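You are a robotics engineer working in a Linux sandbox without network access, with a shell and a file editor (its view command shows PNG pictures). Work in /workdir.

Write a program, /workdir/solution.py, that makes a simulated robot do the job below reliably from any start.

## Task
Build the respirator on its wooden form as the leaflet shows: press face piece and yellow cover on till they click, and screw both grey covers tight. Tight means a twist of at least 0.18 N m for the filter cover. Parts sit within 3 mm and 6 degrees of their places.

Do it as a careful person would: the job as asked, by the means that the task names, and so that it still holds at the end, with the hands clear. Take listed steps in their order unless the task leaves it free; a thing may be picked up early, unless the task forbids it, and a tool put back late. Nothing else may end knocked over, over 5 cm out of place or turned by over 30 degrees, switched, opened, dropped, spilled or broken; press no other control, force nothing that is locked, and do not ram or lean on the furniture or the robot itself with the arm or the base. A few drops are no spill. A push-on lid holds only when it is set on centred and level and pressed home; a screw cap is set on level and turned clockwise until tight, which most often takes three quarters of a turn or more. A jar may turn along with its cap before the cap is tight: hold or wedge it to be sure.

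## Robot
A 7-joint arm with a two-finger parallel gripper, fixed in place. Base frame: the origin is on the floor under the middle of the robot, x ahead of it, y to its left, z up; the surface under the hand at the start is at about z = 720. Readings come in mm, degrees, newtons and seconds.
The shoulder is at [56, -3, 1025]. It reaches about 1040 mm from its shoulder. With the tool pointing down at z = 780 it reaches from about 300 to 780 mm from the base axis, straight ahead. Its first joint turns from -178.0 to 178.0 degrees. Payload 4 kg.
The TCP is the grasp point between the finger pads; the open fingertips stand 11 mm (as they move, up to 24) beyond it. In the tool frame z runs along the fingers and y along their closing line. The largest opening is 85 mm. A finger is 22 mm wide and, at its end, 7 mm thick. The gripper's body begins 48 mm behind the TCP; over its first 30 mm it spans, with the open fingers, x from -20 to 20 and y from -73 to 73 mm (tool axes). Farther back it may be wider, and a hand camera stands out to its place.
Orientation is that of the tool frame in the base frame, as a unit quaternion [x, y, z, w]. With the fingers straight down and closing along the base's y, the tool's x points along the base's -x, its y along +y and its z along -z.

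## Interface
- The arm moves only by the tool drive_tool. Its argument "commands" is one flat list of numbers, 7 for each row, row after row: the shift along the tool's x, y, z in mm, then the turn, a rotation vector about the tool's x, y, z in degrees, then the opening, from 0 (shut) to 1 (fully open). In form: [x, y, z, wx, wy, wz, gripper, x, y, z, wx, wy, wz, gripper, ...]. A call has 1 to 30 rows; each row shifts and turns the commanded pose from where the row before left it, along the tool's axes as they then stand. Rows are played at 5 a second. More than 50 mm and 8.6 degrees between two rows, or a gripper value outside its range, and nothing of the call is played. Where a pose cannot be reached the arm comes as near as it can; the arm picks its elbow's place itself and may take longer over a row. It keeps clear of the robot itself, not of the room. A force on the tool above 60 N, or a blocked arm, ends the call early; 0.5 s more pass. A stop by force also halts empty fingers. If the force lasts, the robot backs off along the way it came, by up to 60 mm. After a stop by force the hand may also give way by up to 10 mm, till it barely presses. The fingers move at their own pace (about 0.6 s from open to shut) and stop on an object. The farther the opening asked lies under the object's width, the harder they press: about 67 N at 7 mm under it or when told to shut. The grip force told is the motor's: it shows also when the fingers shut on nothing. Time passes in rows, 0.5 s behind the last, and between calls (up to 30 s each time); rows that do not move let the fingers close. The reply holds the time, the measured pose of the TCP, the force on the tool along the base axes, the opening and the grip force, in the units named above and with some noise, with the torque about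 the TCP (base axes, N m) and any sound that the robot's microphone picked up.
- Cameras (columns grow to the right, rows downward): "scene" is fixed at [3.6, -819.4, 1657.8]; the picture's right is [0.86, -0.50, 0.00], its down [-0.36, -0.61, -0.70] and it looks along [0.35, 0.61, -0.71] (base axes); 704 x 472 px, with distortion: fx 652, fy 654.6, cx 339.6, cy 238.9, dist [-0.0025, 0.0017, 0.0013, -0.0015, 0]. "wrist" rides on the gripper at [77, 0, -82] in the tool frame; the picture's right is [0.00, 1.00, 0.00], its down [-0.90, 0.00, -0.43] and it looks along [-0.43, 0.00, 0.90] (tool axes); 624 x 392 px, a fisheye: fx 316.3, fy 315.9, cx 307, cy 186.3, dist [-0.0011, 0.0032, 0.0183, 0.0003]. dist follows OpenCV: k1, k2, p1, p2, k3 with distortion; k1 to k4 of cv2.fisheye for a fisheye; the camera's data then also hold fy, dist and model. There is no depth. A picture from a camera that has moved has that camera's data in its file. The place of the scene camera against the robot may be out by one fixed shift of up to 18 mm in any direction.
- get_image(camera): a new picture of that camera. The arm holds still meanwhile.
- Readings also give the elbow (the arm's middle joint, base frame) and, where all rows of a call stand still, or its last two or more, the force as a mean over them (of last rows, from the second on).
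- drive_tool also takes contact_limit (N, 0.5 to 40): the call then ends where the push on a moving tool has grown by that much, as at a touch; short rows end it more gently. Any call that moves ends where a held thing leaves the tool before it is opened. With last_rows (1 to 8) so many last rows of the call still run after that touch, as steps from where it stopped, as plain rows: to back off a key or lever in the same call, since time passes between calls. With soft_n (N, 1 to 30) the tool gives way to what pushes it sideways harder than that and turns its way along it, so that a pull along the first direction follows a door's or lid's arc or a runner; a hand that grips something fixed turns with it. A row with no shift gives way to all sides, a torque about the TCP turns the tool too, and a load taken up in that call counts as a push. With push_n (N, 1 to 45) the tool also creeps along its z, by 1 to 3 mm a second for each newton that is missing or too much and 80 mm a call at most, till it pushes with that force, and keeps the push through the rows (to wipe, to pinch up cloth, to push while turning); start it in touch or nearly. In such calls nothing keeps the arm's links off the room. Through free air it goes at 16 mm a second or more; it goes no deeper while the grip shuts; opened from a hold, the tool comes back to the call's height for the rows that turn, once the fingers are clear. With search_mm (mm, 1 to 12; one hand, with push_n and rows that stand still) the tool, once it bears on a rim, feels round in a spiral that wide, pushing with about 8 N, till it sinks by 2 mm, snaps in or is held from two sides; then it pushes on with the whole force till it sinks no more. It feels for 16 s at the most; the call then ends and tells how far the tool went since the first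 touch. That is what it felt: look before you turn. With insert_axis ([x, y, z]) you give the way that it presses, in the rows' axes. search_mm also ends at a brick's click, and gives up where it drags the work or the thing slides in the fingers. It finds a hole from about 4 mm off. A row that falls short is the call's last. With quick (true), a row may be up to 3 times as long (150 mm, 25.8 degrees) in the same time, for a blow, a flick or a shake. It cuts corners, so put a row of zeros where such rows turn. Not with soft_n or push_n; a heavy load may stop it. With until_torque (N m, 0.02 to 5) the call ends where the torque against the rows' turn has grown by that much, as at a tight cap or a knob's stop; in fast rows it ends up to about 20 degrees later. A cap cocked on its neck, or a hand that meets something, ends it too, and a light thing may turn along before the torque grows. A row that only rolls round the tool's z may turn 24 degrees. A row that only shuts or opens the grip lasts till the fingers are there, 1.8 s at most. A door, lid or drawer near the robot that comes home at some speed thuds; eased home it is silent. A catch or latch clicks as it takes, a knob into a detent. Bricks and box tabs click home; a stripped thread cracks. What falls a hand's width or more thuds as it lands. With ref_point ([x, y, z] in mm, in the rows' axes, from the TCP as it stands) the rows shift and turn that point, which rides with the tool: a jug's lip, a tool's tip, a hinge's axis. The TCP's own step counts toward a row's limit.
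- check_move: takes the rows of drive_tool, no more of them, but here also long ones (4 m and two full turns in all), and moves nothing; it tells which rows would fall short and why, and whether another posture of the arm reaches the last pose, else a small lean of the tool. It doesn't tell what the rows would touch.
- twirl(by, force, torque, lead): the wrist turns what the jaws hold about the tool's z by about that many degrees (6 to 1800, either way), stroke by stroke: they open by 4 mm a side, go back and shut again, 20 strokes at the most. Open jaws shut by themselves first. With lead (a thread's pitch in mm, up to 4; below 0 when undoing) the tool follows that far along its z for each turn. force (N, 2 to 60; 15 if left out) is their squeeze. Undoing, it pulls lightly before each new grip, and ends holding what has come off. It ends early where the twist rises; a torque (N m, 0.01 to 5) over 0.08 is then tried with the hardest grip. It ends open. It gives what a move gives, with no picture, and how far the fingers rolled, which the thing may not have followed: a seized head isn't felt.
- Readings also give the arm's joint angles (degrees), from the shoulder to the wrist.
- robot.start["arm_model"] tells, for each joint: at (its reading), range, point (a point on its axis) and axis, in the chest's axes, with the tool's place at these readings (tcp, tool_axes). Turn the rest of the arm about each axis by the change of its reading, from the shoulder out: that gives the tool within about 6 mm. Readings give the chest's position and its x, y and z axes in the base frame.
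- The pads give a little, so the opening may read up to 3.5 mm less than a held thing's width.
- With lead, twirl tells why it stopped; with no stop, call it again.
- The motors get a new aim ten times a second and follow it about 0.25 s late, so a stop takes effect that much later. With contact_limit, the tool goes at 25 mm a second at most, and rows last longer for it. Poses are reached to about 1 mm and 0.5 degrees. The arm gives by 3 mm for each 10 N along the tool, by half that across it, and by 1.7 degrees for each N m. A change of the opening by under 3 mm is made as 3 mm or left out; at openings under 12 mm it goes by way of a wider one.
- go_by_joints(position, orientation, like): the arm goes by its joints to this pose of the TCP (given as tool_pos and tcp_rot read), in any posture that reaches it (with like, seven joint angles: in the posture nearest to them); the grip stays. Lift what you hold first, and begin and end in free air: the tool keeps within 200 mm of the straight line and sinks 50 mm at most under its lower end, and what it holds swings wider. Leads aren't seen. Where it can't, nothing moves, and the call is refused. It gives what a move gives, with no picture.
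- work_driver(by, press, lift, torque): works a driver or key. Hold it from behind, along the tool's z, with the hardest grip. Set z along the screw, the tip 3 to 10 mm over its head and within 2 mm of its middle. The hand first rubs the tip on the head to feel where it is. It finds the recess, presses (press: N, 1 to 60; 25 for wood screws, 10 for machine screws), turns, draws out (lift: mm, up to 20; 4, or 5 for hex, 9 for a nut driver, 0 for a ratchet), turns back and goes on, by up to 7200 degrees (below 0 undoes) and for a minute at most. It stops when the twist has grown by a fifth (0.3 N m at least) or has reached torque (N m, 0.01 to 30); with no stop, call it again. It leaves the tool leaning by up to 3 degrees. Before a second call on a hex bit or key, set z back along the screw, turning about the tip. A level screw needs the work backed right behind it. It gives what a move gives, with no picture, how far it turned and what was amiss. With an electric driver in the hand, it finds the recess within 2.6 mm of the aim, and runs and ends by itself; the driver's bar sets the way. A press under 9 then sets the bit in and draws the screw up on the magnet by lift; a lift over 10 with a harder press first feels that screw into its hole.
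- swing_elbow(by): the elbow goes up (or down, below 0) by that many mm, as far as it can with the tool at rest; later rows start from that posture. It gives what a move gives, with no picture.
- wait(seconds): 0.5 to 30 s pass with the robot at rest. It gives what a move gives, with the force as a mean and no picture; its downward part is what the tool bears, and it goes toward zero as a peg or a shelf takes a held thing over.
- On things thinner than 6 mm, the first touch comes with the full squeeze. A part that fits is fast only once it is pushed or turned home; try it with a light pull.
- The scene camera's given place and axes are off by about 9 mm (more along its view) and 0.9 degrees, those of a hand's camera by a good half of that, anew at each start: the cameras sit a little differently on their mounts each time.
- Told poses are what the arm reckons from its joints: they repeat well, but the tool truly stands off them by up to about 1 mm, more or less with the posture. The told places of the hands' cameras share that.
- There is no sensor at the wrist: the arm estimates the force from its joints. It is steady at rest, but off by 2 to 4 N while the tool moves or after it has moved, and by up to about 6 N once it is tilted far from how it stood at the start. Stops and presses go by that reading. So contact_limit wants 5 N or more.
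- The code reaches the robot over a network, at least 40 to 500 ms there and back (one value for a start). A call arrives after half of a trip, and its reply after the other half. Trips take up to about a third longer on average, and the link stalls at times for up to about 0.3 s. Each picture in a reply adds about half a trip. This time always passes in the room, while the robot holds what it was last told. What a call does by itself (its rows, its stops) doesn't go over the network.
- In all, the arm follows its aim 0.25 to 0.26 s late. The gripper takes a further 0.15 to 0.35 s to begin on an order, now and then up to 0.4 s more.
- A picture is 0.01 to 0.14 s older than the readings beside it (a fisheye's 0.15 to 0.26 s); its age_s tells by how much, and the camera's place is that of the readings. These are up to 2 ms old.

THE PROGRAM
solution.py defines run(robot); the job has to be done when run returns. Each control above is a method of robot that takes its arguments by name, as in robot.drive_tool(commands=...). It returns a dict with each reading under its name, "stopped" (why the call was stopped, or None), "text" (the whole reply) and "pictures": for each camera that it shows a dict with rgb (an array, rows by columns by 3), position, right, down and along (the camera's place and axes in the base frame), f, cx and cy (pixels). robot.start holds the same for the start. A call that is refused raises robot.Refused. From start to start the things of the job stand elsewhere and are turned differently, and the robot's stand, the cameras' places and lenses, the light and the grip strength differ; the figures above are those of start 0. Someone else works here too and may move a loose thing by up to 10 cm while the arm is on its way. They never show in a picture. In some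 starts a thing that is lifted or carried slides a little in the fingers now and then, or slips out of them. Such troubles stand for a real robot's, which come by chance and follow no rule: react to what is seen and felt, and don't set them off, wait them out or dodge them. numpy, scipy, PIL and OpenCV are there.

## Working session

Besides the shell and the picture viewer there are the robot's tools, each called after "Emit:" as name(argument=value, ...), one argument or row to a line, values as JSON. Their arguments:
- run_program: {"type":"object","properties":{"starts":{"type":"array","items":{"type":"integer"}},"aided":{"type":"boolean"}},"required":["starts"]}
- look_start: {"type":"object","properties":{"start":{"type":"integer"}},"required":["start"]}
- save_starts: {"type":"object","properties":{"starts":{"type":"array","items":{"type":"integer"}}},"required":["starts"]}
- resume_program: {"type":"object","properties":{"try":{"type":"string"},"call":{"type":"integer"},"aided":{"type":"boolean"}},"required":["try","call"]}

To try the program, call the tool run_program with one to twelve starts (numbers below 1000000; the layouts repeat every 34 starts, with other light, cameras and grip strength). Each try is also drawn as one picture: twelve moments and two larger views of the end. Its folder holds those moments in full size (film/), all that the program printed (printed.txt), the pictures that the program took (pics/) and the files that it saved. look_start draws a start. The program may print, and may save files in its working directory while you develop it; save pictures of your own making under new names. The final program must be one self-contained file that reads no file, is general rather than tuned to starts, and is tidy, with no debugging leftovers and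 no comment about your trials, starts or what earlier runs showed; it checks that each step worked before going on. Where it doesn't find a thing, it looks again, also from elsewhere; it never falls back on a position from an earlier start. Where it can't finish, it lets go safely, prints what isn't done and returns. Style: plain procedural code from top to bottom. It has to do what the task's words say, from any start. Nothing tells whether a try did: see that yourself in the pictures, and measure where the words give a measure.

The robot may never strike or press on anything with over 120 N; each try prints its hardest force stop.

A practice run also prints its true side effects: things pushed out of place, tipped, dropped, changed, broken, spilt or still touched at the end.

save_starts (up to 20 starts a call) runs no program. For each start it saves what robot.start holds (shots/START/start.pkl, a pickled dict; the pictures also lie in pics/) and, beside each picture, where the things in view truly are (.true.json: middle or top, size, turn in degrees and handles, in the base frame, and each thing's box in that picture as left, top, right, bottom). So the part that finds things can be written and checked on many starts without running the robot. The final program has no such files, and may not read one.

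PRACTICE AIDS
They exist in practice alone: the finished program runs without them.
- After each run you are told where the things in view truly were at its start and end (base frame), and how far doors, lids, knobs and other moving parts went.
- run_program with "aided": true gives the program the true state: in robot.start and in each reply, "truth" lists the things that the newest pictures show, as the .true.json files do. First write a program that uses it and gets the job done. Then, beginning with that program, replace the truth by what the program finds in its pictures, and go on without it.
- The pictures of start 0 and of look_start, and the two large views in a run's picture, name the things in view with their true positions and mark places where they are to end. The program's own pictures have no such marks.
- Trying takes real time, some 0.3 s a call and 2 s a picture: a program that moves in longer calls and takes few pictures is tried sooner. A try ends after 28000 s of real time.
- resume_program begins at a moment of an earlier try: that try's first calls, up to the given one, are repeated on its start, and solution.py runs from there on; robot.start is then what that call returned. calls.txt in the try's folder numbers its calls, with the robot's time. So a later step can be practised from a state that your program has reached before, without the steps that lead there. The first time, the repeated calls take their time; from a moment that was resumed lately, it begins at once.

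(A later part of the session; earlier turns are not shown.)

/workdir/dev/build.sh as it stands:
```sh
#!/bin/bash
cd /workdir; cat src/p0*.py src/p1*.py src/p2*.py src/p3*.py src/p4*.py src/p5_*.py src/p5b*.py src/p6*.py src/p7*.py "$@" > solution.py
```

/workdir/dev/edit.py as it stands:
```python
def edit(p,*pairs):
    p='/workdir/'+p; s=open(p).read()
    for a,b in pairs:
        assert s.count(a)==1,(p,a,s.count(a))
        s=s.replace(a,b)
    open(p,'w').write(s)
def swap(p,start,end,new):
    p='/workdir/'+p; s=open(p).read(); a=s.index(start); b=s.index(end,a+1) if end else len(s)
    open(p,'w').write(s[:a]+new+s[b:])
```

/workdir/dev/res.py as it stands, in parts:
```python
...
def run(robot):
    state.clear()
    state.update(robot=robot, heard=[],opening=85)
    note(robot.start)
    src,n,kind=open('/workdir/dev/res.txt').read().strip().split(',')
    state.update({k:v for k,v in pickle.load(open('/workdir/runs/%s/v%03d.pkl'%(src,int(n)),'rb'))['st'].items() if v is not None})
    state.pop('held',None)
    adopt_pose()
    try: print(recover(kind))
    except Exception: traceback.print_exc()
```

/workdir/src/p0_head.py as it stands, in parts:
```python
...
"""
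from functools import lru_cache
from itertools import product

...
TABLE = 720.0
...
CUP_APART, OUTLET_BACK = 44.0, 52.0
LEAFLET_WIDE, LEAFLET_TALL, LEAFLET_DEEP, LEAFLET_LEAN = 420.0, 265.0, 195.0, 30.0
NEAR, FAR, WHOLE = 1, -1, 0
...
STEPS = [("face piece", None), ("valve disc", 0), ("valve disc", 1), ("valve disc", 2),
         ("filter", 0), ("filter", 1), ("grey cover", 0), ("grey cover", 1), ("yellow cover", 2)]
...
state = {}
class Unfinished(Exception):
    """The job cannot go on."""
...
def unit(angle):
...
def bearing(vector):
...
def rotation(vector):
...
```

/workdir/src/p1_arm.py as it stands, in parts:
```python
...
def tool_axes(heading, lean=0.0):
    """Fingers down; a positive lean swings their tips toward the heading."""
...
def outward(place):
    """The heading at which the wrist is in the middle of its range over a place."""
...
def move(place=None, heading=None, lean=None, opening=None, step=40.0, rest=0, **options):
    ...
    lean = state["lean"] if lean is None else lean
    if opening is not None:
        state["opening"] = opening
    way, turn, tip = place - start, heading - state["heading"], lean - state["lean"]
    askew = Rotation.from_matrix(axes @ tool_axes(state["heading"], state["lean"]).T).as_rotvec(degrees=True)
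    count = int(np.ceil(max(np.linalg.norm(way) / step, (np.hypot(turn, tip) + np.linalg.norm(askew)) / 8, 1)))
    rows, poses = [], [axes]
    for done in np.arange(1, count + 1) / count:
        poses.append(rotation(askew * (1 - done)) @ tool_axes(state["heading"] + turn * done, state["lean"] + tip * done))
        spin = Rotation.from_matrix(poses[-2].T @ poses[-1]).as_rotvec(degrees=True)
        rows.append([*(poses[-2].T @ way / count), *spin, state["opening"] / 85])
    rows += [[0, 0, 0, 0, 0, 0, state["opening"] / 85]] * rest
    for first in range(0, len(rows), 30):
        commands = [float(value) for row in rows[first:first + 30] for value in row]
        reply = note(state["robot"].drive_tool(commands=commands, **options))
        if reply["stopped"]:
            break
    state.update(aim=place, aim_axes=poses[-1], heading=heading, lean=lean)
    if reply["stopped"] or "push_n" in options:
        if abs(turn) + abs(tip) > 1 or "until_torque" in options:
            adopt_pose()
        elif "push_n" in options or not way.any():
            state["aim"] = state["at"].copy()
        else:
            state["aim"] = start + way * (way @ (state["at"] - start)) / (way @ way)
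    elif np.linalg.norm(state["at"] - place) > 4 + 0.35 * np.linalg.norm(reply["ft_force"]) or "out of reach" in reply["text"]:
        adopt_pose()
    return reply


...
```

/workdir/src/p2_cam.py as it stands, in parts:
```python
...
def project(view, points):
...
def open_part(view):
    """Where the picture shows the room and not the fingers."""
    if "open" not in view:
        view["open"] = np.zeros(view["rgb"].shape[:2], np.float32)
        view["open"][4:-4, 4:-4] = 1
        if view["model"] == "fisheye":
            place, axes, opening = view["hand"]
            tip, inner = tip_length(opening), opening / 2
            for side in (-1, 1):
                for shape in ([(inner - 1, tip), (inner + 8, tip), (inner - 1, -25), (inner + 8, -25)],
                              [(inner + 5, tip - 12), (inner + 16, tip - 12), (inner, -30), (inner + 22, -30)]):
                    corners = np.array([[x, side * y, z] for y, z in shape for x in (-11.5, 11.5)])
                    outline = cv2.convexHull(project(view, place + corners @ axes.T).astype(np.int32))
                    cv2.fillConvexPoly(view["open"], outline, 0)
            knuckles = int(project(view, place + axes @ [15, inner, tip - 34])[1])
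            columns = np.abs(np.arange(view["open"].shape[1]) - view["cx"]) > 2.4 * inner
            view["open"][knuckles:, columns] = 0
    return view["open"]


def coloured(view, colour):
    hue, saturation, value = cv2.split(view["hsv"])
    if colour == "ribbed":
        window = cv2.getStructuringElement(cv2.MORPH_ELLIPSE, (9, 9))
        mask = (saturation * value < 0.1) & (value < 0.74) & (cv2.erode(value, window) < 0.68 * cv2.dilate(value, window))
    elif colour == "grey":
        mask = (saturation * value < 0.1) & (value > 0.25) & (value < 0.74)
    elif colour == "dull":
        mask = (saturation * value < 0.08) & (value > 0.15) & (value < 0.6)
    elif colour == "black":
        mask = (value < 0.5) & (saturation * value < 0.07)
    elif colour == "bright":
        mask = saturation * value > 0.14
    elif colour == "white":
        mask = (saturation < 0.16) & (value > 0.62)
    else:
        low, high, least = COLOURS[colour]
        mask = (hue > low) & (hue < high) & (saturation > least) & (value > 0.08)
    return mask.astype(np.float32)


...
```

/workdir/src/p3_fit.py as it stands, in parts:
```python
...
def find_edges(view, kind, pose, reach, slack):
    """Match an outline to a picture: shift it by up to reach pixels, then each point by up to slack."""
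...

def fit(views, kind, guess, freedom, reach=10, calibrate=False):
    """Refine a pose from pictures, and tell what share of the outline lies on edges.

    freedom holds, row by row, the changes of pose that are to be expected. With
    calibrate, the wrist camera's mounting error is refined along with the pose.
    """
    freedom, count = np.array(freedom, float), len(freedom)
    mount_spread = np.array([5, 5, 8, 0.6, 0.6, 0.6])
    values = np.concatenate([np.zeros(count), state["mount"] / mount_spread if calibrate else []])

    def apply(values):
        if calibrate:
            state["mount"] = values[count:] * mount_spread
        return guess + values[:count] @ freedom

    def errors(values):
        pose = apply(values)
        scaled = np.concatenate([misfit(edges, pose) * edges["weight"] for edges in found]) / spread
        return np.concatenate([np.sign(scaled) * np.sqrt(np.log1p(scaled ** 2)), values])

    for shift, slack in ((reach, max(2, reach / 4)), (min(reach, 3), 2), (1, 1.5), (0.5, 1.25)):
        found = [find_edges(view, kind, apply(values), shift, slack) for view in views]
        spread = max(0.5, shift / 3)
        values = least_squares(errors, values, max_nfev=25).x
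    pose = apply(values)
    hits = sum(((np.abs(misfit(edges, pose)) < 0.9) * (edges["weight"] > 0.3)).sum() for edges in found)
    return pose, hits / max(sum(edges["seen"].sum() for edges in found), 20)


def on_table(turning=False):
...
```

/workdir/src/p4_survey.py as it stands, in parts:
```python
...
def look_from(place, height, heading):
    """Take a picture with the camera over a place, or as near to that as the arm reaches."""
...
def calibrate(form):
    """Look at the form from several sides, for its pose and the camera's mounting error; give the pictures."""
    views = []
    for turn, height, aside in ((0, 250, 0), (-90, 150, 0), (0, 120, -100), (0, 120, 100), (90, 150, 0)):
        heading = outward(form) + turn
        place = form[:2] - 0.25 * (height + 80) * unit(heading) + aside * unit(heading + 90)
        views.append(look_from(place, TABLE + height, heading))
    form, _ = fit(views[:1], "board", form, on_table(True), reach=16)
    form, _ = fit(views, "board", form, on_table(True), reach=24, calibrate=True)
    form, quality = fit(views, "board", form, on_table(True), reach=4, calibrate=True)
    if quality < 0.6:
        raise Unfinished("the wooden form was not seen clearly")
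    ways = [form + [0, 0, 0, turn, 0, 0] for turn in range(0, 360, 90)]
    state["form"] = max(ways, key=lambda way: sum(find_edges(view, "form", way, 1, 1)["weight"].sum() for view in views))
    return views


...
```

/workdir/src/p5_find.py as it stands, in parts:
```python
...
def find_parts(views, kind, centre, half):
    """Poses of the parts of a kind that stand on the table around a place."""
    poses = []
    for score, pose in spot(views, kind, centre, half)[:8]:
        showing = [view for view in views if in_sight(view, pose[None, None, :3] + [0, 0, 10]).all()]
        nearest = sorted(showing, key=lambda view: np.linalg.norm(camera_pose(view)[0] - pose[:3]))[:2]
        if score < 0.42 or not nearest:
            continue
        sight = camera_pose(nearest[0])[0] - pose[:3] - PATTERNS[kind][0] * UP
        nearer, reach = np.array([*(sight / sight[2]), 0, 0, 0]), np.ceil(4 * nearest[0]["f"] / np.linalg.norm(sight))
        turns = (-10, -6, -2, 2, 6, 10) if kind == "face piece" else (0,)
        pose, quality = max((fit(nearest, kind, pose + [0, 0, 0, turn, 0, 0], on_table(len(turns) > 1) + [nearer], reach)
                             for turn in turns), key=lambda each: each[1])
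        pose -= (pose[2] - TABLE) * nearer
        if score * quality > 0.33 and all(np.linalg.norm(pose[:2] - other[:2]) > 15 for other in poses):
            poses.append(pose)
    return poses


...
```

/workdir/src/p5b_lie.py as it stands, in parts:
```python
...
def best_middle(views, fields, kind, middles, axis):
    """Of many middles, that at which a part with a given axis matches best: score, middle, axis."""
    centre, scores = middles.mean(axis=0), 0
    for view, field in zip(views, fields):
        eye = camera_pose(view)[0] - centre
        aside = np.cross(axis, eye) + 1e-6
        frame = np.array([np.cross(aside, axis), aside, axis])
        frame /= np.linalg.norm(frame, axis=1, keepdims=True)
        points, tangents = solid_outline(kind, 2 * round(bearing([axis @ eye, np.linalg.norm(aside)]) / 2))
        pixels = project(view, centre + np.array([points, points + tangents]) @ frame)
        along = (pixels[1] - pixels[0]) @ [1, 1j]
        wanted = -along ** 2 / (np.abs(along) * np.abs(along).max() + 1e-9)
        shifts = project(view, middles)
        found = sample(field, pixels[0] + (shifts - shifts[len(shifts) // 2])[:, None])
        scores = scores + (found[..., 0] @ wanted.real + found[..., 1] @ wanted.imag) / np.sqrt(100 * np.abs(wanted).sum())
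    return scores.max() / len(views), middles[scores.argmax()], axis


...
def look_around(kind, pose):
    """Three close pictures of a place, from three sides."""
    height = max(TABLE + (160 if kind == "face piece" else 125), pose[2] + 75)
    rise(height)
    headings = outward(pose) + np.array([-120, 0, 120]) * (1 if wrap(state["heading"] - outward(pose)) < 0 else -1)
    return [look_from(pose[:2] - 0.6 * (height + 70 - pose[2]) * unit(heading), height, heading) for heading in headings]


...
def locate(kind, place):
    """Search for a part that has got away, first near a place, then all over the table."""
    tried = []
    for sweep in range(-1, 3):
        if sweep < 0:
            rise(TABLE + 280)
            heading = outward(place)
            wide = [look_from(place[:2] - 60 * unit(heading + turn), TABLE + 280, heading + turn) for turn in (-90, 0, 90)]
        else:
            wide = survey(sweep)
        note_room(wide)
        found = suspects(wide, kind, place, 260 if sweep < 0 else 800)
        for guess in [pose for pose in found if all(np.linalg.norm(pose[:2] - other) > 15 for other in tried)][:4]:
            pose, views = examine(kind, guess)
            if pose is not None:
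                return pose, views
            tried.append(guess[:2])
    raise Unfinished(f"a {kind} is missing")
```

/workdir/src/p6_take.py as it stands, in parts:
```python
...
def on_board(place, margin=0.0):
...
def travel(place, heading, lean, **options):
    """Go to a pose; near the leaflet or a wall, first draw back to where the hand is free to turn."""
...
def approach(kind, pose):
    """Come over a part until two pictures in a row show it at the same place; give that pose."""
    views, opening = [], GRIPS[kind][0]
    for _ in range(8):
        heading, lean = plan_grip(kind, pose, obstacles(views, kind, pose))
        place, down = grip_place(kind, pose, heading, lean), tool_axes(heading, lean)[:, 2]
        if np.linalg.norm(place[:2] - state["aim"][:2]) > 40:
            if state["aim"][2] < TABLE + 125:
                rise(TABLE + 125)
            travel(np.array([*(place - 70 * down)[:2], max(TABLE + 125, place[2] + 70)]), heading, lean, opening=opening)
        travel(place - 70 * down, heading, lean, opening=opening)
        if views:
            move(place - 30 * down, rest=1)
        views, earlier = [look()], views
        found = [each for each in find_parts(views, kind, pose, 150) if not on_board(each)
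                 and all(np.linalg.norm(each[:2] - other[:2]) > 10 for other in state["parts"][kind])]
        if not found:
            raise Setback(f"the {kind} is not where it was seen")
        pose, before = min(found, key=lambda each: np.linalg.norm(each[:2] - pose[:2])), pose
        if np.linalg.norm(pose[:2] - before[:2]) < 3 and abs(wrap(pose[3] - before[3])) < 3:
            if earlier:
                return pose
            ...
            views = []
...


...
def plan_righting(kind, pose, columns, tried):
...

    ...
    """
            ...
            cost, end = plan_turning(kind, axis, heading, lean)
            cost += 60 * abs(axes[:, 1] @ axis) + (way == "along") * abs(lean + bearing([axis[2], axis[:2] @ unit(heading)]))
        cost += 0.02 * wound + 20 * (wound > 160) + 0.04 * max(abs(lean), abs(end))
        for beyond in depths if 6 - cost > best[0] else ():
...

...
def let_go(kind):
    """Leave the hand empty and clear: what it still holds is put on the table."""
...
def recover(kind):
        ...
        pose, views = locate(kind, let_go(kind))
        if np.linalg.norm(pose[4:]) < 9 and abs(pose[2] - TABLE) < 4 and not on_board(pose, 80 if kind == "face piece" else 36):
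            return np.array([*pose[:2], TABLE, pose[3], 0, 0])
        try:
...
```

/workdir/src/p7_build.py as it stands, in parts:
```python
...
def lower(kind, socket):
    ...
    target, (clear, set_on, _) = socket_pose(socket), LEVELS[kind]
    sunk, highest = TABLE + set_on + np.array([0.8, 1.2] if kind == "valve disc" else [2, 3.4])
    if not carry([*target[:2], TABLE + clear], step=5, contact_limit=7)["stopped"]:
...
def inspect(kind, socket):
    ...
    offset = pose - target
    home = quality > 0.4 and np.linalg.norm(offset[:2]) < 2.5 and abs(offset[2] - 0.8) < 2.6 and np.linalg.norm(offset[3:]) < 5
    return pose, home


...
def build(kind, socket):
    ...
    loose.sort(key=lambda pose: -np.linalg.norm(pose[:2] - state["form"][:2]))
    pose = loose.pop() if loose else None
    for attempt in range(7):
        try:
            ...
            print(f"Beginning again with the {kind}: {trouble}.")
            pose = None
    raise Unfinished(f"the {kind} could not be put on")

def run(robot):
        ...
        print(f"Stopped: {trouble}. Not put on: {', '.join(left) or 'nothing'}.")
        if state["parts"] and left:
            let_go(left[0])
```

Emit:
run_program(
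  starts=[1,2,3,9],
  aided=true,
)

```text
start 1: the program ran to its end; ended at 761 s after 426 calls; force stops 0; side effects: none; picture: runs/035_start1/film.png
truly, at the start (base frame, mm): valve disc middle [445.0, 585.0, 729.0], turned -40.0 degrees; valve disc middle [520.0, 489.0, 729.0], turned 114.0 degrees; valve disc middle [425.0, 226.0, 729.0], turned -135.0 degrees; pleated filter middle [563.0, 109.0, 731.0], turned -21.0 degrees; pleated filter middle [676.0, 133.0, 731.0], turned -78.0 degrees; respirator face piece middle [356.0, 439.0, 751.0], turned 121.0 degrees; filter cover middle [629.0, 17.0, 732.0], turned 0.0 degrees; filter cover middle [597.0, 196.0, 732.0], turned -64.0 degrees; outlet cover middle [728.0, 256.0, 731.0], turned -52.0 degrees
truly, at the end (base frame, mm): valve disc middle [537.0, 325.0, 788.0], turned -44.0 degrees; pleated filter middle [605.0, 332.0, 794.0], turned 11.0 degrees; pleated filter middle [543.0, 393.0, 794.0], turned -46.0 degrees; respirator face piece middle [572.0, 360.0, 764.0], turned -45.0 degrees; filter cover middle [605.0, 331.0, 796.0], turned 23.0 degrees; filter cover middle [543.0, 393.0, 796.0], turned -89.0 degrees; outlet cover middle [537.0, 325.0, 790.0], turned -28.0 degrees; respirator leaflet middle [710.0, 612.0, 853.0], turned -46.0 degrees; glove pack middle [806.0, 57.0, 739.0], turned 44.0 degrees
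truly, parts that move: brown carton left bottom flap turns from 90 (shut) to 0 (open) degrees: 0 at the start, 0 to 0 on the way, 0 at the end; brown carton front bottom flap turns from 90 (shut) to 0 (open) degrees: 0 at the start, 0 to 0 on the way, 0 at the end
Beginning again with the valve disc: dropped on purpose.
Beginning again with the valve disc: dropped on purpose.
Beginning again with the valve disc: dropped on purpose.
The respirator is built.
mount [ 8.4  5.8 -4.7 -0.3  0.1  0.2] form [572.9 360.4  45. ]

start 2: the program ran to its end; ended at 1010 s after 517 calls; force stops 0; side effects: none; picture: runs/035_start2/film.png
truly, at the start (base frame, mm): valve disc middle [498.0, 537.0, 729.0], turned -130.0 degrees; valve disc middle [432.0, 496.0, 729.0], turned -38.0 degrees; pleated filter middle [387.0, 358.0, 731.0], turned -168.0 degrees; pleated filter middle [714.0, 177.0, 731.0], turned -20.0 degrees; respirator face piece middle [248.0, 534.0, 751.0], turned 51.0 degrees; filter cover middle [574.0, 245.0, 732.0], turned -96.0 degrees; filter cover middle [839.0, 311.0, 732.0], turned 108.0 degrees; outlet cover middle [649.0, 287.0, 731.0], turned -22.0 degrees
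truly, at the end (base frame, mm): valve disc middle [502.0, 360.0, 788.0], turned -170.0 degrees; pleated filter middle [508.0, 429.0, 794.0], turned -171.0 degrees; pleated filter middle [570.0, 367.0, 794.0], turned 10.0 degrees; respirator face piece middle [536.0, 395.0, 764.0], turned -45.0 degrees; filter cover middle [508.0, 429.0, 796.0], turned -136.0 degrees; filter cover middle [570.0, 366.0, 796.0], turned 80.0 degrees; outlet cover middle [502.0, 361.0, 790.0], turned 37.0 degrees; respirator leaflet middle [682.0, 560.0, 853.0], turned -44.0 degrees; glove pack middle [771.0, 92.0, 739.0], turned 44.0 degrees
truly, parts that move: brown carton left wall turns from 90 (shut) to 0 (open) degrees: 2 at the start, 2 to 2 on the way, 2 at the end; brown carton left top flap turns from 90 (shut) to 0 (open) degrees: 0 at the start, 0 to 0 on the way, 0 at the end; brown carton left bottom flap turns from 90 (shut) to 0 (open) degrees: 0 at the start, 0 to 0 on the way, 0 at the end; brown carton front bottom flap turns from 90 (shut) to 0 (open) degrees: 0 at the start, 0 to 0 on the way, 0 at the end; brown carton front top flap turns from 90 (shut) to 0 (open) degrees: 0 at the start, 0 to 0 on the way, 0 at the end
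Beginning again with the valve disc: dropped on purpose.
Beginning again with the valve disc: dropped on purpose.
Beginning again with the valve disc: dropped on purpose.
The respirator is built.
mount [ 1.  -2.9 -5.1  0.3 -0.7 -0.4] form [537.8 396.4  44.9]

start 3: the program ran to its end; ended at 1022 s after 575 calls; force stops 0; side effects: none; picture: runs/035_start3/film.png
truly, at the start (base frame, mm): valve disc middle [433.0, 464.0, 729.0], turned 19.0 degrees; valve disc middle [276.0, 515.0, 729.0], turned 59.0 degrees; valve disc middle [364.0, 164.0, 729.0], turned -125.0 degrees; pleated filter middle [624.0, 218.0, 731.0], turned -52.0 degrees; pleated filter middle [441.0, 129.0, 731.0], turned 21.0 degrees; respirator face piece middle [265.0, 358.0, 751.0], turned 40.0 degrees; filter cover middle [737.0, 148.0, 732.0], turned -4.0 degrees; filter cover middle [558.0, 128.0, 732.0], turned 48.0 degrees; outlet cover middle [581.0, 406.0, 731.0], turned 47.0 degrees
truly, at the end (base frame, mm): valve disc middle [467.0, 255.0, 788.0], turned 101.0 degrees; pleated filter middle [472.0, 322.0, 794.0], turned -29.0 degrees; pleated filter middle [535.0, 260.0, 794.0], turned 48.0 degrees; respirator face piece middle [501.0, 289.0, 764.0], turned -45.0 degrees; filter cover middle [535.0, 260.0, 796.0], turned 22.0 degrees; filter cover middle [472.0, 323.0, 796.0], turned 68.0 degrees; outlet cover middle [467.0, 255.0, 790.0], turned 74.0 degrees; respirator leaflet middle [761.0, 421.0, 853.0], turned -45.0 degrees; glove pack middle [735.0, -14.0, 739.0], turned 44.0 degrees
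truly, parts that move: brown carton left top flap turns from 90 (shut) to 0 (open) degrees: 0 at the start, 0 to 0 on the way, 0 at the end; brown carton left wall turns from 90 (shut) to 0 (open) degrees: 2 at the start, 2 to 2 on the way, 2 at the end; brown carton left bottom flap turns from 90 (shut) to 0 (open) degrees: 0 at the start, 0 to 0 on the way, 0 at the end
Beginning again with the valve disc: dropped on purpose.
Beginning again with the valve disc: dropped on purpose.
Beginning again with the valve disc: dropped on purpose.
The respirator is built.
mount [ 1.8 -3.3 12.9 -0.1  0.3  0.1] form [501.8 291.3  45.4]

start 9: the program ran to its end; ended at 883 s after 499 calls; force stops 0; side effects: none; picture: runs/035_start9/film.png
truly, at the start (base frame, mm): valve disc middle [573.0, 66.0, 729.0], turned 47.0 degrees; valve disc middle [652.0, 179.0, 729.0], turned 46.0 degrees; valve disc middle [613.0, -320.0, 729.0], turned -106.0 degrees; pleated filter middle [309.0, -75.0, 731.0], turned 111.0 degrees; pleated filter middle [325.0, -446.0, 731.0], turned -9.0 degrees; respirator face piece middle [376.0, 93.0, 751.0], turned 39.0 degrees; filter cover middle [417.0, -376.0, 732.0], turned -39.0 degrees; filter cover middle [351.0, -227.0, 732.0], turned -106.0 degrees; outlet cover middle [601.0, -441.0, 731.0], turned -135.0 degrees; respirator leaflet middle [797.0, -222.0, 853.0], turned -88.0 degrees
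truly, at the end (base frame, mm): valve disc middle [460.0, -149.0, 788.0], turned 45.0 degrees; pleated filter middle [513.0, -106.0, 794.0], turned 127.0 degrees; pleated filter middle [512.0, -194.0, 794.0], turned 50.0 degrees; respirator face piece middle [509.0, -150.0, 764.0], turned -91.0 degrees; filter cover middle [511.0, -194.0, 796.0], turned 12.0 degrees; filter cover middle [513.0, -106.0, 796.0], turned -76.0 degrees; outlet cover middle [460.0, -149.0, 790.0], turned -97.0 degrees; respirator leaflet middle [797.0, -222.0, 853.0], turned -88.0 degrees; glove pack middle [460.0, -530.0, 739.0], turned -1.0 degrees
truly, parts that move: brown carton left bottom flap turns from 90 (shut) to 0 (open) degrees: 0 at the start, 0 to 0 on the way, 0 at the end; brown carton left wall turns from 90 (shut) to 0 (open) degrees: 2 at the start, 2 to 2 on the way, 2 at the end; brown carton left top flap turns from 90 (shut) to 0 (open) degrees: 0 at the start, 0 to 0 on the way, 0 at the end; brown carton front top flap turns from 90 (shut) to 0 (open) degrees: 0 at the start, 0 to 0 on the way, 0 at the end
Beginning again with the valve disc: dropped on purpose.
Beginning again with the valve disc: dropped on purpose.
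Beginning again with the valve disc: dropped on purpose.
The respirator is built.
mount [ 0.5  1.6  8.3 -0.5 -0.2  0.3] form [ 510.  -149.2    0. ]
```

```bash
cd /workdir && cat runs/035*/log.txt | grep -E "   touch" | awk '{k=$3; v=$NF; a[k]=a[k]" "v} END{for(k in a) print k,a[k]}'; for s in 1 2 3 9; do dev/L runs/035_start$s/log.txt 200 | grep -E "EXAMINE|plan_righting|left the tool|RAISES" | sed -E 's/,arr,.*\] -> / -> /; s/guess.*got/got/' | cut -c1-140; echo; done; grep -h "twirl\|screw" runs/035*/log.txt | cut -c1-60 | tr '\n' ';'
```

```text
grey  3.9 -0.6 -70.3 3.8 2.9 -0.6 -0.7 -0.5
yellow  -60.6 0.1 0.0 6.8 0.2
filter  0.4 7.6 0.6 -0.2 0.2 0.1
valve  1.6 -0.4 -59.4 5.7 -50.4 1.7 -58.2 -0.3 -59.3 -46.3 6.0 -46.5 -47.1 2.8 -44.0 -47.3 2.0 -47.9 5.8 -58.4 -0.4 -49.3 1.8 -59.1 -0.2
face  -0.4 -0.8 -0.7 -1.2
 153.8 EXAMINE valve disc 23 got (([529.3, 507.8, 730. ]), 'tilt 4') truth ([529.0, 508.0, 729.0], 0)
 242.8 EXAMINE valve disc 36 got (([463.2, 249. , 729. ]), 'tilt 0') truth ([464.0, 249.0, 729.0], 0)
 327.6 EXAMINE valve disc 49 got (([520.8, 401.2, 804. ]), 'tilt 0') truth ([520.0, 401.0, 804.0], 0)
 327.6 plan_righting [valve disc,[520.8 401.2 795. 0. 0. 0. ] -> [[520.8 401.2 827.2],220.00,0,0.00,30,0,7]
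 383.5 EXAMINE valve disc 55 got (([478.6, 474.7, 730. ]), 'tilt 0') truth ([478.0, 475.0, 729.0], 0)

 160.8 EXAMINE valve disc 23 got (([317.4, 628.2, 728.5]), 'tilt 120') truth ([317.0, 627.0, 728.0], 118)
 160.8 plan_righting [valve disc,[ 324.6 631.4 733. 0. 48.7 -109.5] -> [[308. 624. 744.6],-156.02,-55,40.00,34,0,20]
 223.1 EXAMINE valve disc 29 got (([219. , 605.1, 730. ]), 'tilt 0') truth ([219.0, 605.0, 729.0], 0)
 323.4 EXAMINE valve disc 42 got (([510.6, 525.2, 730. ]), 'tilt 0') truth ([510.0, 524.0, 729.0], 0)
 323.4 plan_righting [valve disc,[510.6 525.2 721. 0. 0. 0. ] -> [[510.6 525.2 753.2],280.00,0,0.00,30,0,7]
 386.8 EXAMINE valve disc 48 got (([439.5, 509.6, 730. ]), 'tilt 3') truth ([439.0, 509.0, 729.0], 0)
 510.7 EXAMINE valve disc 63 got (([453.8, 289.6, 728.5]), 'tilt 120') truth ([453.0, 290.0, 728.0], 118)
 510.7 plan_righting [valve disc,[ 450.7 282.4 733. 0. -109.8 47.8] -> [[452.9 287.5 749.9],246.47,15,-55.00,34,0,20]
 573.8 EXAMINE valve disc 69 got (([351.9, 470.6, 730. ]), 'tilt 0') truth ([351.0, 471.0, 729.0], 0)

 154.1 EXAMINE valve disc 26 got (([472.4, 321.7, 787.4]), 'tilt 121') truth ([472.0, 321.0, 787.0], 119)
 154.1 plan_righting [valve disc,[471.5 329.4 792. 0. 120. 13.8] -> [[472.2 323.7 820.8],186.56,0,0,18,0,2.40]
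 207.7 EXAMINE valve disc 32 got (([360.8, 399.2, 728.8]), 'tilt 116') truth ([361.0, 398.0, 728.0], 118)
 207.7 plan_righting [valve disc,[354.1 403.7 732.8 0. 64.8 96.5] -> [[361.2 398.9 748.7],-33.85,-25,40.00,34,0,20]
 270.2 EXAMINE valve disc 38 got (([382.1, 515.2, 730. ]), 'tilt 0') truth ([383.0, 514.0, 729.0], 0)
 372.2 EXAMINE valve disc 51 got (([544.3, 266.9, 791.6]), 'tilt 106') truth ([545.0, 266.0, 789.0], 105)
 372.2 plan_righting [valve disc,[536.5 263.3 794.1 0. -45.3 96.3] -> [[539.8 264.8 824. ],295.19,0,0,18,0,2.40]
 428.1 EXAMINE valve disc 57 got None truth ([473.0, 322.0, 788.0], 0)
 440.6 EXAMINE valve disc 60 got (([427.3, 478.9, 728.8]), 'tilt 116') truth ([428.0, 478.0, 728.0], 118)
 440.6 plan_righting [valve disc,[420.6 483.4 732.8 0. 64.8 96.5] -> [[432.6 475.4 748.5],146.15,40,-55.00,34,0,20]
 505.5 EXAMINE valve disc 66 got (([336.7, 403. , 731. ]), 'tilt 0') truth ([336.0, 402.0, 729.0], 0)
 604.3 EXAMINE valve disc 79 got None truth ([535.0, 260.0, 788.0], 0)
 617.2 EXAMINE valve disc 82 got (([238.4, 342.1, 729.4]), 'tilt 122') truth ([239.0, 341.0, 728.0], 118)
 617.2 plan_righting [valve disc,[ 236.3 334.7 734.1 0. -116.9 33.2] -> [[239.7 346.7 747.4],254.14,40,-55.00,34,0,20]
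 676.5 EXAMINE valve disc 88 got (([243.4, 440.9, 731. ]), 'tilt 0') truth ([243.0, 440.0, 729.0], 0)

 150.2 EXAMINE valve disc 23 got (([ 514.1, -111.8, 792.7]), 'tilt 21') truth ([515.0, -112.0, 792.0], 21)
 150.2 plan_righting [valve disc,[ 515.7 -114.5 784.3 0. -17.8 -10.4] -> [[ 509.6 -104. 817.2],120.38,-20,0.62,30,0,7]
 207.6 EXAMINE valve disc 29 got (([485. , -4.7, 730. ]), 'tilt 0') truth ([485.0, -5.0, 729.0], 0)
 291.1 EXAMINE valve disc 42 got (([562.3, 13.1, 728.5]), 'tilt 119') truth ([562.0, 13.0, 728.0], 118)
 291.1 plan_righting [valve disc,[566.6 19.6 733. 0. 99.5 -66. ] -> [[561.9 12.5 748.8],-123.56,-25,40.00,34,0,20]
 351.7 EXAMINE valve disc 48 got (([467.9, 35.3, 730. ]), 'tilt 0') truth ([468.0, 34.0, 729.0], 0)
 458.8 EXAMINE valve disc 61 got (([ 459.3, -150. , 793.2]), 'tilt 32') truth ([460.0, -150.0, 793.0], 33)
 458.8 plan_righting [valve disc,[ 456.8 -154. 785.6 0. -27.1 16.7] -> [[ 466.2 -138.7 815.8],238.40,30,-1.87,30,0,7]
 518.8 EXAMINE valve disc 67 got (([465.1, -4. , 731. ]), 'tilt 0') truth ([466.0, -5.0, 729.0], 0)

 576.7 twirl [900] -> 691.00; 582.9 screw [0] -> True; 686.4 twirl [900] -> 691.00; 693.3 screw [1] -> True; 805.3 twirl [900] -> 720.00; 812.9 screw [0] -> True; 950.0 twirl [900] -> 691.00; 958.0 screw [1] -> True; 866.2 twirl [900] -> 712.00; 872.9 screw [0] -> True; 965.6 twirl [900] -> 712.00; 972.8 screw [1] -> True; 704.8 twirl [900] -> 722.00; 719.7 screw [0] -> True; 824.2 twirl [900] -> 707.00; 832.9 screw [1] -> True;
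```

```bash
cd /workdir && for s in 1 2 3 9; do grep -E "   touch| lower |held truth|placed truth|check_hold|   reply" runs/035_start$s/log.txt | awk '/check_hold/{buf=prev"\n"$0; on=1; prev=$0; next} on{buf=buf"\n"$0} /placed truth/{ if(on && buf ~ /touch [a-z ]+ [1-9]\.[0-9]/) print buf"\n"; on=0} {prev=$0}' | sed -E 's/ +/ /g; s/the force on the tool changed by as much as was asked/FORCE/' | cut -c1-190; done
```

```text
 175.9 held truth [543.0, 393.0, 831.0] 1 [822.0, 840.0] believed [542.6 392. 822. -2.4 0.1 0. ]
 175.9 check_hold [{}] -> 1.03
 180.6 reply [542.8 393.2 814.7] F [-1.2, -1.3, 0.9] Tz 0.11 w 6.5 | in row 8: FORCE | None []
 180.6 touch valve disc 1.6
 188.0 reply [541.6 391.4 813. ] F [0.2, 0.0, 0.9] Tz 0.12 w 6.5 | in row 5: it sank and bears again, or is held from two sides | None []
 188.0 lower [valve disc,0] -> True
 194.6 placed truth [542.0, 393.0, 788.0] 0 [779.0, 797.0]

 407.0 held truth [537.0, 326.0, 831.0] 0 [822.0, 840.0] believed [537.6 325.2 822.3 -53.5 0.1 -0.1]
 407.0 check_hold [{}] -> 0.63
 411.3 reply [537.5 325.6 818.3] F [0.8, -1.8, 1.1] Tz 0.09 w 6.5 | in row 6: FORCE | None []
 411.3 touch valve disc 5.7
 419.1 reply [536.2 323.6 812.6] F [0.4, -0.3, 1.0] Tz 0.03 w 6.5 | in row 5: it sank and bears again, or is held from two sides | None []
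 419.1 lower [valve disc,2] -> True
 425.7 placed truth [537.0, 325.0, 788.0] 0 [779.0, 797.0]

 611.4 held truth [605.0, 331.0, 834.0] 0 [822.0, 846.0] believed [605. 331.1 822.6 33.3 -0. -0.3]
 611.4 check_hold [{}] -> 1.19
 615.7 reply [605.5 332.4 820. ] F [-0.3, -0.5, 1.1] Tz 0.04 w 59.2 | in row 11: FORCE | None []
 615.7 touch grey cover 3.9
 624.6 reply [605.4 330.8 815.8] F [-0.5, -0.4, 0.6] Tz 0.03 w 58.8 | in row 5: it sank and bears again, or is held from two sides | None []
 624.6 lower [grey cover,1] -> True
 686.4 reply [605.1 330.5 810.2] F [0.5, -0.6, -0.1] Tz -0.03 w 73.3 | t at the wrist rose to the torque asked for | None ['fingers rolled: 691.0']
 690.5 reply [605.2 330.6 810.7] F [0.2, -0.5, 2.9] Tz 0.53 w 59.2 | | None []
 699.9 placed truth [605.0, 331.0, 796.0] 0 [784.0, 808.0]

 251.7 held truth [509.0, 429.0, 831.0] 0 [822.0, 841.0] believed [508.5 428.3 822.3 -30.2 0.3 0.1]
 251.7 check_hold [{}] -> 0.11
 256.6 reply [508.2 428.5 814.6] F [-0.1, -1.2, 1.3] Tz 0.02 w 6.5 | in row 8: FORCE | None []
 256.6 touch valve disc 1.7
 264.0 reply [506.9 425.9 812.8] F [0.0, 0.1, 1.0] Tz -0.01 w 6.5 | in row 5: it sank and bears again, or is held from two sides | None []
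 264.0 lower [valve disc,0] -> True
 270.8 placed truth [508.0, 428.0, 788.0] 0 [779.0, 797.0]

 612.8 held truth [503.0, 361.0, 831.0] 0 [822.0, 840.0] believed [502.5 361. 821.6 -13.1 -0.2 -0.1]
 612.8 check_hold [{}] -> 0.74
 617.3 reply [502.2 361.1 819.5] F [0.8, 0.1, 0.1] Tz 0.05 w 6.5 | in row 6: FORCE | None []
 617.3 touch valve disc 6.0
 622.3 reply [501.7 359.4 812.9] F [1.4, 0.2, 0.3] Tz -0.07 w 6.5 | in row 5: it sank and bears again, or is held from two sides | None []
 622.3 lower [valve disc,2] -> True
 629.6 placed truth [502.0, 360.0, 788.0] 0 [779.0, 797.0]

 684.1 held truth [570.0, 367.0, 832.0] 0 [821.0, 843.0] believed [570. 367.1 821. 29.4 0.1 -0.1]
 684.1 check_hold [{}] -> 0.62
 688.6 reply [569.7 366.5 824.5] F [0.4, -1.4, 0.5] Tz 0.03 w 47.1 | in row 8: FORCE | None []
 688.6 touch filter 7.6
 700.2 reply [570.4 366.9 816.5] F [0.9, -1.2, 1.0] Tz -0.12 w 47.1 | in row 5: it sank and bears again, or is held from two sides | None []
 700.2 lower [filter,1] -> True
 707.3 placed truth [570.0, 367.0, 794.0] 0 [783.0, 805.0]

 873.9 held truth [571.0, 367.0, 833.0] 0 [821.0, 844.0] believed [570.2 367.3 821. 33.6 -0.2 0. ]
 873.9 check_hold [{}] -> 0.80
 878.5 reply [571.1 368.5 819.7] F [0.2, 0.4, 1.8] Tz 0.15 w 58.9 | in row 10: FORCE | None []
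 878.5 touch grey cover 3.8
 888.2 reply [569.9 366.2 815.5] F [0.7, 0.1, 2.8] Tz -0.08 w 58.9 | in row 5: it sank and bears again, or is held from two sides | None []
 888.2 lower [grey cover,1] -> True
 950.0 reply [569.8 365.8 810.4] F [1.3, -1.9, -0.6] Tz -0.06 w 72.8 | t at the wrist rose to the torque asked for | None ['fingers rolled: 691.0']
 954.9 reply [569.9 365.6 810.8] F [0.6, -1.2, -0.3] Tz 0.44 w 59.2 | | None []
 964.9 placed truth [570.0, 366.0, 796.0] 0 [784.0, 808.0]

 294.4 held truth [473.0, 323.0, 831.0] 0 [822.0, 840.0] believed [472. 322.3 821.9 -12.4 0.2 -0.2]
 294.4 check_hold [{}] -> 0.87
 298.9 reply [473.5 323.1 816.4] F [-1.3, -1.3, 1.1] Tz 0.08 w 6.5 | in row 7: FORCE | None []
 298.9 touch valve disc 2.8
 316.1 lower [valve disc,0] -> True
 322.9 placed truth [473.0, 322.0, 788.0] 0 [779.0, 797.0]

 539.1 held truth [536.0, 261.0, 831.0] 0 [822.0, 840.0] believed [535.1 261.2 822.1 -10.1 -0.2 0.1]
 539.1 check_hold [{}] -> 0.52
 543.5 reply [534.9 261.8 815.1] F [-1.0, -0.1, 1.0] Tz 0.15 w 6.5 | in row 8: FORCE | None []
 543.5 touch valve disc 2.0
 550.5 reply [535.4 261.4 812.6] F [-1.6, -0.8, -0.2] Tz 0.13 w 6.5 | in row 5: it sank and bears again, or is held from two sides | None []
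 550.5 lower [valve disc,1] -> True
 556.9 placed truth [535.0, 260.0, 788.0] 0 [779.0, 797.0]

 699.8 held truth [467.0, 254.0, 831.0] 0 [822.0, 840.0] believed [466.7 254.5 821.5 -22. 0. -0.2]
 699.8 check_hold [{}] -> 0.32
 703.7 reply [466.8 255.3 818.6] F [-0.2, -0.1, 1.9] Tz 0.07 w 6.5 | in row 5: FORCE | None []
 703.7 touch valve disc 5.8
 706.8 reply [466.5 255.4 812.5] F [0.1, -0.3, 2.1] Tz -0.1 w 6.5 | in row 5: it sank and bears again, or is held from two sides | None []
 706.8 lower [valve disc,2] -> True
 713.7 placed truth [467.0, 255.0, 788.0] 0 [779.0, 797.0]

 791.1 held truth [473.0, 322.0, 833.0] 0 [821.0, 845.0] believed [472.7 322.2 821.7 31.3 0.2 -0. ]
 791.1 check_hold [{}] -> 1.09
 795.2 reply [472.5 323. 819.1] F [0.5, 0.8, 1.2] Tz 0.12 w 59.3 | in row 11: FORCE | None []
 795.2 touch grey cover 2.9
 802.6 reply [471.6 323.2 815.5] F [-1.0, -1.3, 0.7] Tz 0.19 w 59.3 | in row 5: it sank and bears again, or is held from two sides | None []
 802.6 lower [grey cover,0] -> True
 866.2 reply [471.4 322.8 810.5] F [0.3, -0.1, -0.3] Tz 0.03 w 72.7 | t at the wrist rose to the torque asked for | None ['fingers rolled: 712.0']
 879.2 placed truth [472.0, 322.0, 796.0] 0 [784.0, 808.0]

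 996.9 held truth [467.0, 254.0, 833.0] 0 [822.0, 844.0] believed [466.7 254.8 822.2 27.4 0.2 0.1]
 996.9 check_hold [{}] -> 0.55
1000.9 reply [467.9 255.3 816.9] F [-1.8, -1.7, 0.7] Tz 0.05 w 37.9 | in row 6: FORCE | None []
1000.9 touch yellow cover 6.8
1006.4 reply [465.5 255.6 810.1] F [0.9, -1.0, 2.0] Tz 0.22 w 37.9 | in row 5: it sank and bears again, or is held from two sides | None []
1006.4 lower [yellow cover,2] -> True
1009.2 reply [466.1 255. 808.8] F [-5.0, -3.9, 21.7] Tz 0.26 w 37.9 | | snap []
1018.7 placed truth [467.0, 255.0, 790.0] 0 [779.0, 801.0]

 375.9 held truth [512.0, -194.0, 831.0] 0 [822.0, 840.0] believed [ 511.8 -193.6 821.7 -4.7 -0.2 -0.2]
 375.9 check_hold [{}] -> 0.20
 380.5 reply [ 511.8 -192.7 814.8] F [-3.2, -0.2, -0.2] Tz -0.04 w 6.7 | in row 8: FORCE | None []
 380.5 touch valve disc 1.8
 397.7 lower [valve disc,1] -> True
 404.8 placed truth [512.0, -194.0, 788.0] 0 [779.0, 797.0]
```

```bash
cd /workdir && python3 - <<'EOF'
import sys; sys.path.insert(0,'/workdir/dev')
from edit import *
edit('src/p7_build.py',('else [2, 3.4])','else [1.8, 2.6])'))
EOF
dev/build.sh; awk 'length>120{print FILENAME": "FNR": "length}' src/*.py; cat > dev/lint.py <<'EOF'
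import ast,builtins,re
src=open('/workdir/solution.py').read(); t=ast.parse(src)
top=set()
for n in t.body:
    if isinstance(n,(ast.FunctionDef,ast.ClassDef)): top.add(n.name)
    elif isinstance(n,ast.Assign):
        for x in ast.walk(n.targets[0]):
            if isinstance(x,ast.Name): top.add(x.id)
    elif isinstance(n,(ast.Import,ast.ImportFrom)):
        for a in n.names: top.add(a.asname or a.name)
loads=[x.id for x in ast.walk(t) if isinstance(x,ast.Name) and isinstance(x.ctx,ast.Load)]
print('unused top',[n for n in top if n not in loads])
for f in [n for n in t.body if isinstance(n,ast.FunctionDef)]:
    st={x.id for x in ast.walk(f) if isinstance(x,ast.Name) and isinstance(x.ctx,ast.Store)}|{a.arg for x in ast.walk(f) if isinstance(x,ast.arguments) for a in x.args+([x.vararg] if x.vararg else [])+([x.kwarg] if x.kwarg else [])}|{x.name for x in ast.walk(f) if isinstance(x,(ast.FunctionDef,ast.ExceptHandler)) and x is not f}
    ld={x.id for x in ast.walk(f) if isinstance(x,ast.Name) and isinstance(x.ctx,ast.Load)}
    u=[n for n in st-ld if n and n!='_']; d=[n for n in ld-st-top if not hasattr(builtins,n)]; sh=[n for n in st&top]
    if u or d or sh: print(f.name,'unused',u,'undefined',d,'shadows',sh)
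EOF
python3 dev/lint.py; wc solution.py
```

```text
src/p1_arm.py: 61: 122
src/p1_arm.py: 78: 127
src/p2_cam.py: 70: 122
src/p4_survey.py: 78: 121
src/p5_find.py: 63: 121
src/p5b_lie.py: 51: 123
src/p5b_lie.py: 105: 121
src/p5b_lie.py: 139: 123
src/p6_take.py: 109: 121
src/p6_take.py: 304: 125
src/p6_take.py: 364: 128
src/p7_build.py: 129: 127
unused top ['run', 'LEAFLET_DEEP']
open_part unused [] undefined [] shadows ['outline']
fit unused [] undefined [] shadows ['calibrate']
 1433  9176 69663 solution.py
```

```bash
cd /workdir && python3 - <<'EOF'
import sys; sys.path.insert(0,'/workdir/dev')
from edit import *
edit('src/p0_head.py',('LEAFLET_WIDE, LEAFLET_TALL, LEAFLET_DEEP, LEAFLET_LEAN = 420.0, 265.0, 195.0, 30.0','LEAFLET_WIDE, LEAFLET_TALL, LEAFLET_LEAN = 420.0, 265.0, 30.0'))
edit('src/p1_arm.py',
('''        poses.append(rotation(askew * (1 - done)) @ tool_axes(state["heading"] + turn * done, state["lean"] + tip * done))
''','''        plain = tool_axes(state["heading"] + turn * done, state["lean"] + tip * done)
        poses.append(rotation(askew * (1 - done)) @ plain)
'''),
('''    state.update(aim=place, aim_axes=poses[-1], heading=heading, lean=lean)
''','''    state.update(aim=place, aim_axes=poses[-1], heading=heading, lean=lean)
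    short = np.linalg.norm(state["at"] - place) > 4 + 0.35 * np.linalg.norm(reply["ft_force"])
'''),
('''    elif np.linalg.norm(state["at"] - place) > 4 + 0.35 * np.linalg.norm(reply["ft_force"]) or "out of reach" in reply["text"]:''','''    elif short or "out of reach" in reply["text"]:'''))
edit('src/p2_cam.py',
('''        mask = (saturation * value < 0.1) & (value < 0.74) & (cv2.erode(value, window) < 0.68 * cv2.dilate(value, window))
''','''        streaked = cv2.erode(value, window) < 0.68 * cv2.dilate(value, window)
        mask = (saturation * value < 0.1) & (value < 0.74) & streaked
'''),
('''                    outline = cv2.convexHull(project(view, place + corners @ axes.T).astype(np.int32))
                    cv2.fillConvexPoly(view["open"], outline, 0)
''','''                    hull = cv2.convexHull(project(view, place + corners @ axes.T).astype(np.int32))
                    cv2.fillConvexPoly(view["open"], hull, 0)
'''))
edit('src/p3_fit.py',
('reach=10, calibrate=False)','reach=10, with_mount=False)'),
('''With
    calibrate, the wrist''','''With
    with_mount, the wrist'''),
('/ mount_spread if calibrate else','/ mount_spread if with_mount else'),
('        if calibrate:','        if with_mount:'))
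s=open('src/p3_fit.py').read().replace('''expected. With
    with_mount, the wrist camera's mounting error is refined along with the pose.''','''expected. If
    with_mount is set, the wrist camera's mounting error is refined along with the pose.'''); open('src/p3_fit.py','w').write(s)
edit('src/p4_survey.py',
('reach=24, calibrate=True','reach=24, with_mount=True'),('reach=4, calibrate=True','reach=4, with_mount=True'),
('''    state["form"] = max(ways, key=lambda way: sum(find_edges(view, "form", way, 1, 1)["weight"].sum() for view in views))
''','''    matches = [sum(find_edges(view, "form", way, 1, 1)["weight"].sum() for view in views) for way in ways]
    state["form"] = ways[np.argmax(matches)]
'''))
edit('src/p5_find.py',
('''        pose, quality = max((fit(nearest, kind, pose + [0, 0, 0, turn, 0, 0], on_table(len(turns) > 1) + [nearer], reach)
                             for turn in turns), key=lambda each: each[1])
''','''        freedom = on_table(len(turns) > 1) + [nearer]
        pose, quality = max((fit(nearest, kind, pose + [0, 0, 0, turn, 0, 0], freedom, reach) for turn in turns),
                            key=lambda each: each[1])
'''))
edit('src/p5b_lie.py',
('''        scores = scores + (found[..., 0] @ wanted.real + found[..., 1] @ wanted.imag) / np.sqrt(100 * np.abs(wanted).sum())
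''','''        agreement = found[..., 0] @ wanted.real + found[..., 1] @ wanted.imag
        scores = scores + agreement / np.sqrt(100 * np.abs(wanted).sum())
'''),
('''    return [look_from(pose[:2] - 0.6 * (height + 70 - pose[2]) * unit(heading), height, heading) for heading in headings]
''','''    distance = 0.6 * (height + 70 - pose[2])
    return [look_from(pose[:2] - distance * unit(heading), height, heading) for heading in headings]
'''),
('''            heading = outward(place)
            wide = [look_from(place[:2] - 60 * unit(heading + turn), TABLE + 280, heading + turn) for turn in (-90, 0, 90)]
''','''            headings = outward(place) + np.array([-90, 0, 90])
            wide = [look_from(place[:2] - 60 * unit(heading), TABLE + 280, heading) for heading in headings]
'''))
edit('src/p6_take.py',
('''            travel(np.array([*(place - 70 * down)[:2], max(TABLE + 125, place[2] + 70)]), heading, lean, opening=opening)
''','''            above = np.array([*(place - 70 * down)[:2], max(TABLE + 125, place[2] + 70)])
            travel(above, heading, lean, opening=opening)
'''),
('''            cost += 60 * abs(axes[:, 1] @ axis) + (way == "along") * abs(lean + bearing([axis[2], axis[:2] @ unit(heading)]))
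''','''            tilt = bearing([axis[2], axis[:2] @ unit(heading)])
            cost += 60 * abs(axes[:, 1] @ axis) + (way == "along") * abs(lean + tilt)
'''),
('''        if np.linalg.norm(pose[4:]) < 9 and abs(pose[2] - TABLE) < 4 and not on_board(pose, 80 if kind == "face piece" else 36):
''','''        stands = np.linalg.norm(pose[4:]) < 9 and abs(pose[2] - TABLE) < 4
        if stands and not on_board(pose, 80 if kind == "face piece" else 36):
'''))
edit('src/p7_build.py',
('''    home = quality > 0.4 and np.linalg.norm(offset[:2]) < 2.5 and abs(offset[2] - 0.8) < 2.6 and np.linalg.norm(offset[3:]) < 5
    return pose, home
''','''    near = np.linalg.norm(offset[:2]) < 2.5 and abs(offset[2] - 0.8) < 2.6 and np.linalg.norm(offset[3:]) < 5
    return pose, quality > 0.4 and near
'''),
('''    pose = loose.pop() if loose else None
    for attempt''','''    needed = [part for part, _ in STEPS[len(state["built"]):]].count(kind)
    pose = loose.pop() if loose else None
    for attempt'''),
('''            pose = None
    raise Unfinished(f"the {kind} could not be put on")''','''            pose = loose.pop() if len(loose) >= needed and "held" not in state else None
    raise Unfinished(f"the {kind} could not be put on")'''),
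('''        if state["parts"] and left:
            let_go(left[0])
''','''        if state["parts"] and left:
            with suppress(robot.Refused):
                let_go(left[0])
'''))
edit('src/p0_head.py',('from functools import lru_cache\n','from contextlib import suppress\nfrom functools import lru_cache\n'))
EOF
dev/build.sh; awk 'length>120{print FILENAME": "FNR": "length}' src/*.py; python3 dev/lint.py; dev/build.sh dev/log.py; cp -r src src_v35
```

```text
unused top ['run']
```

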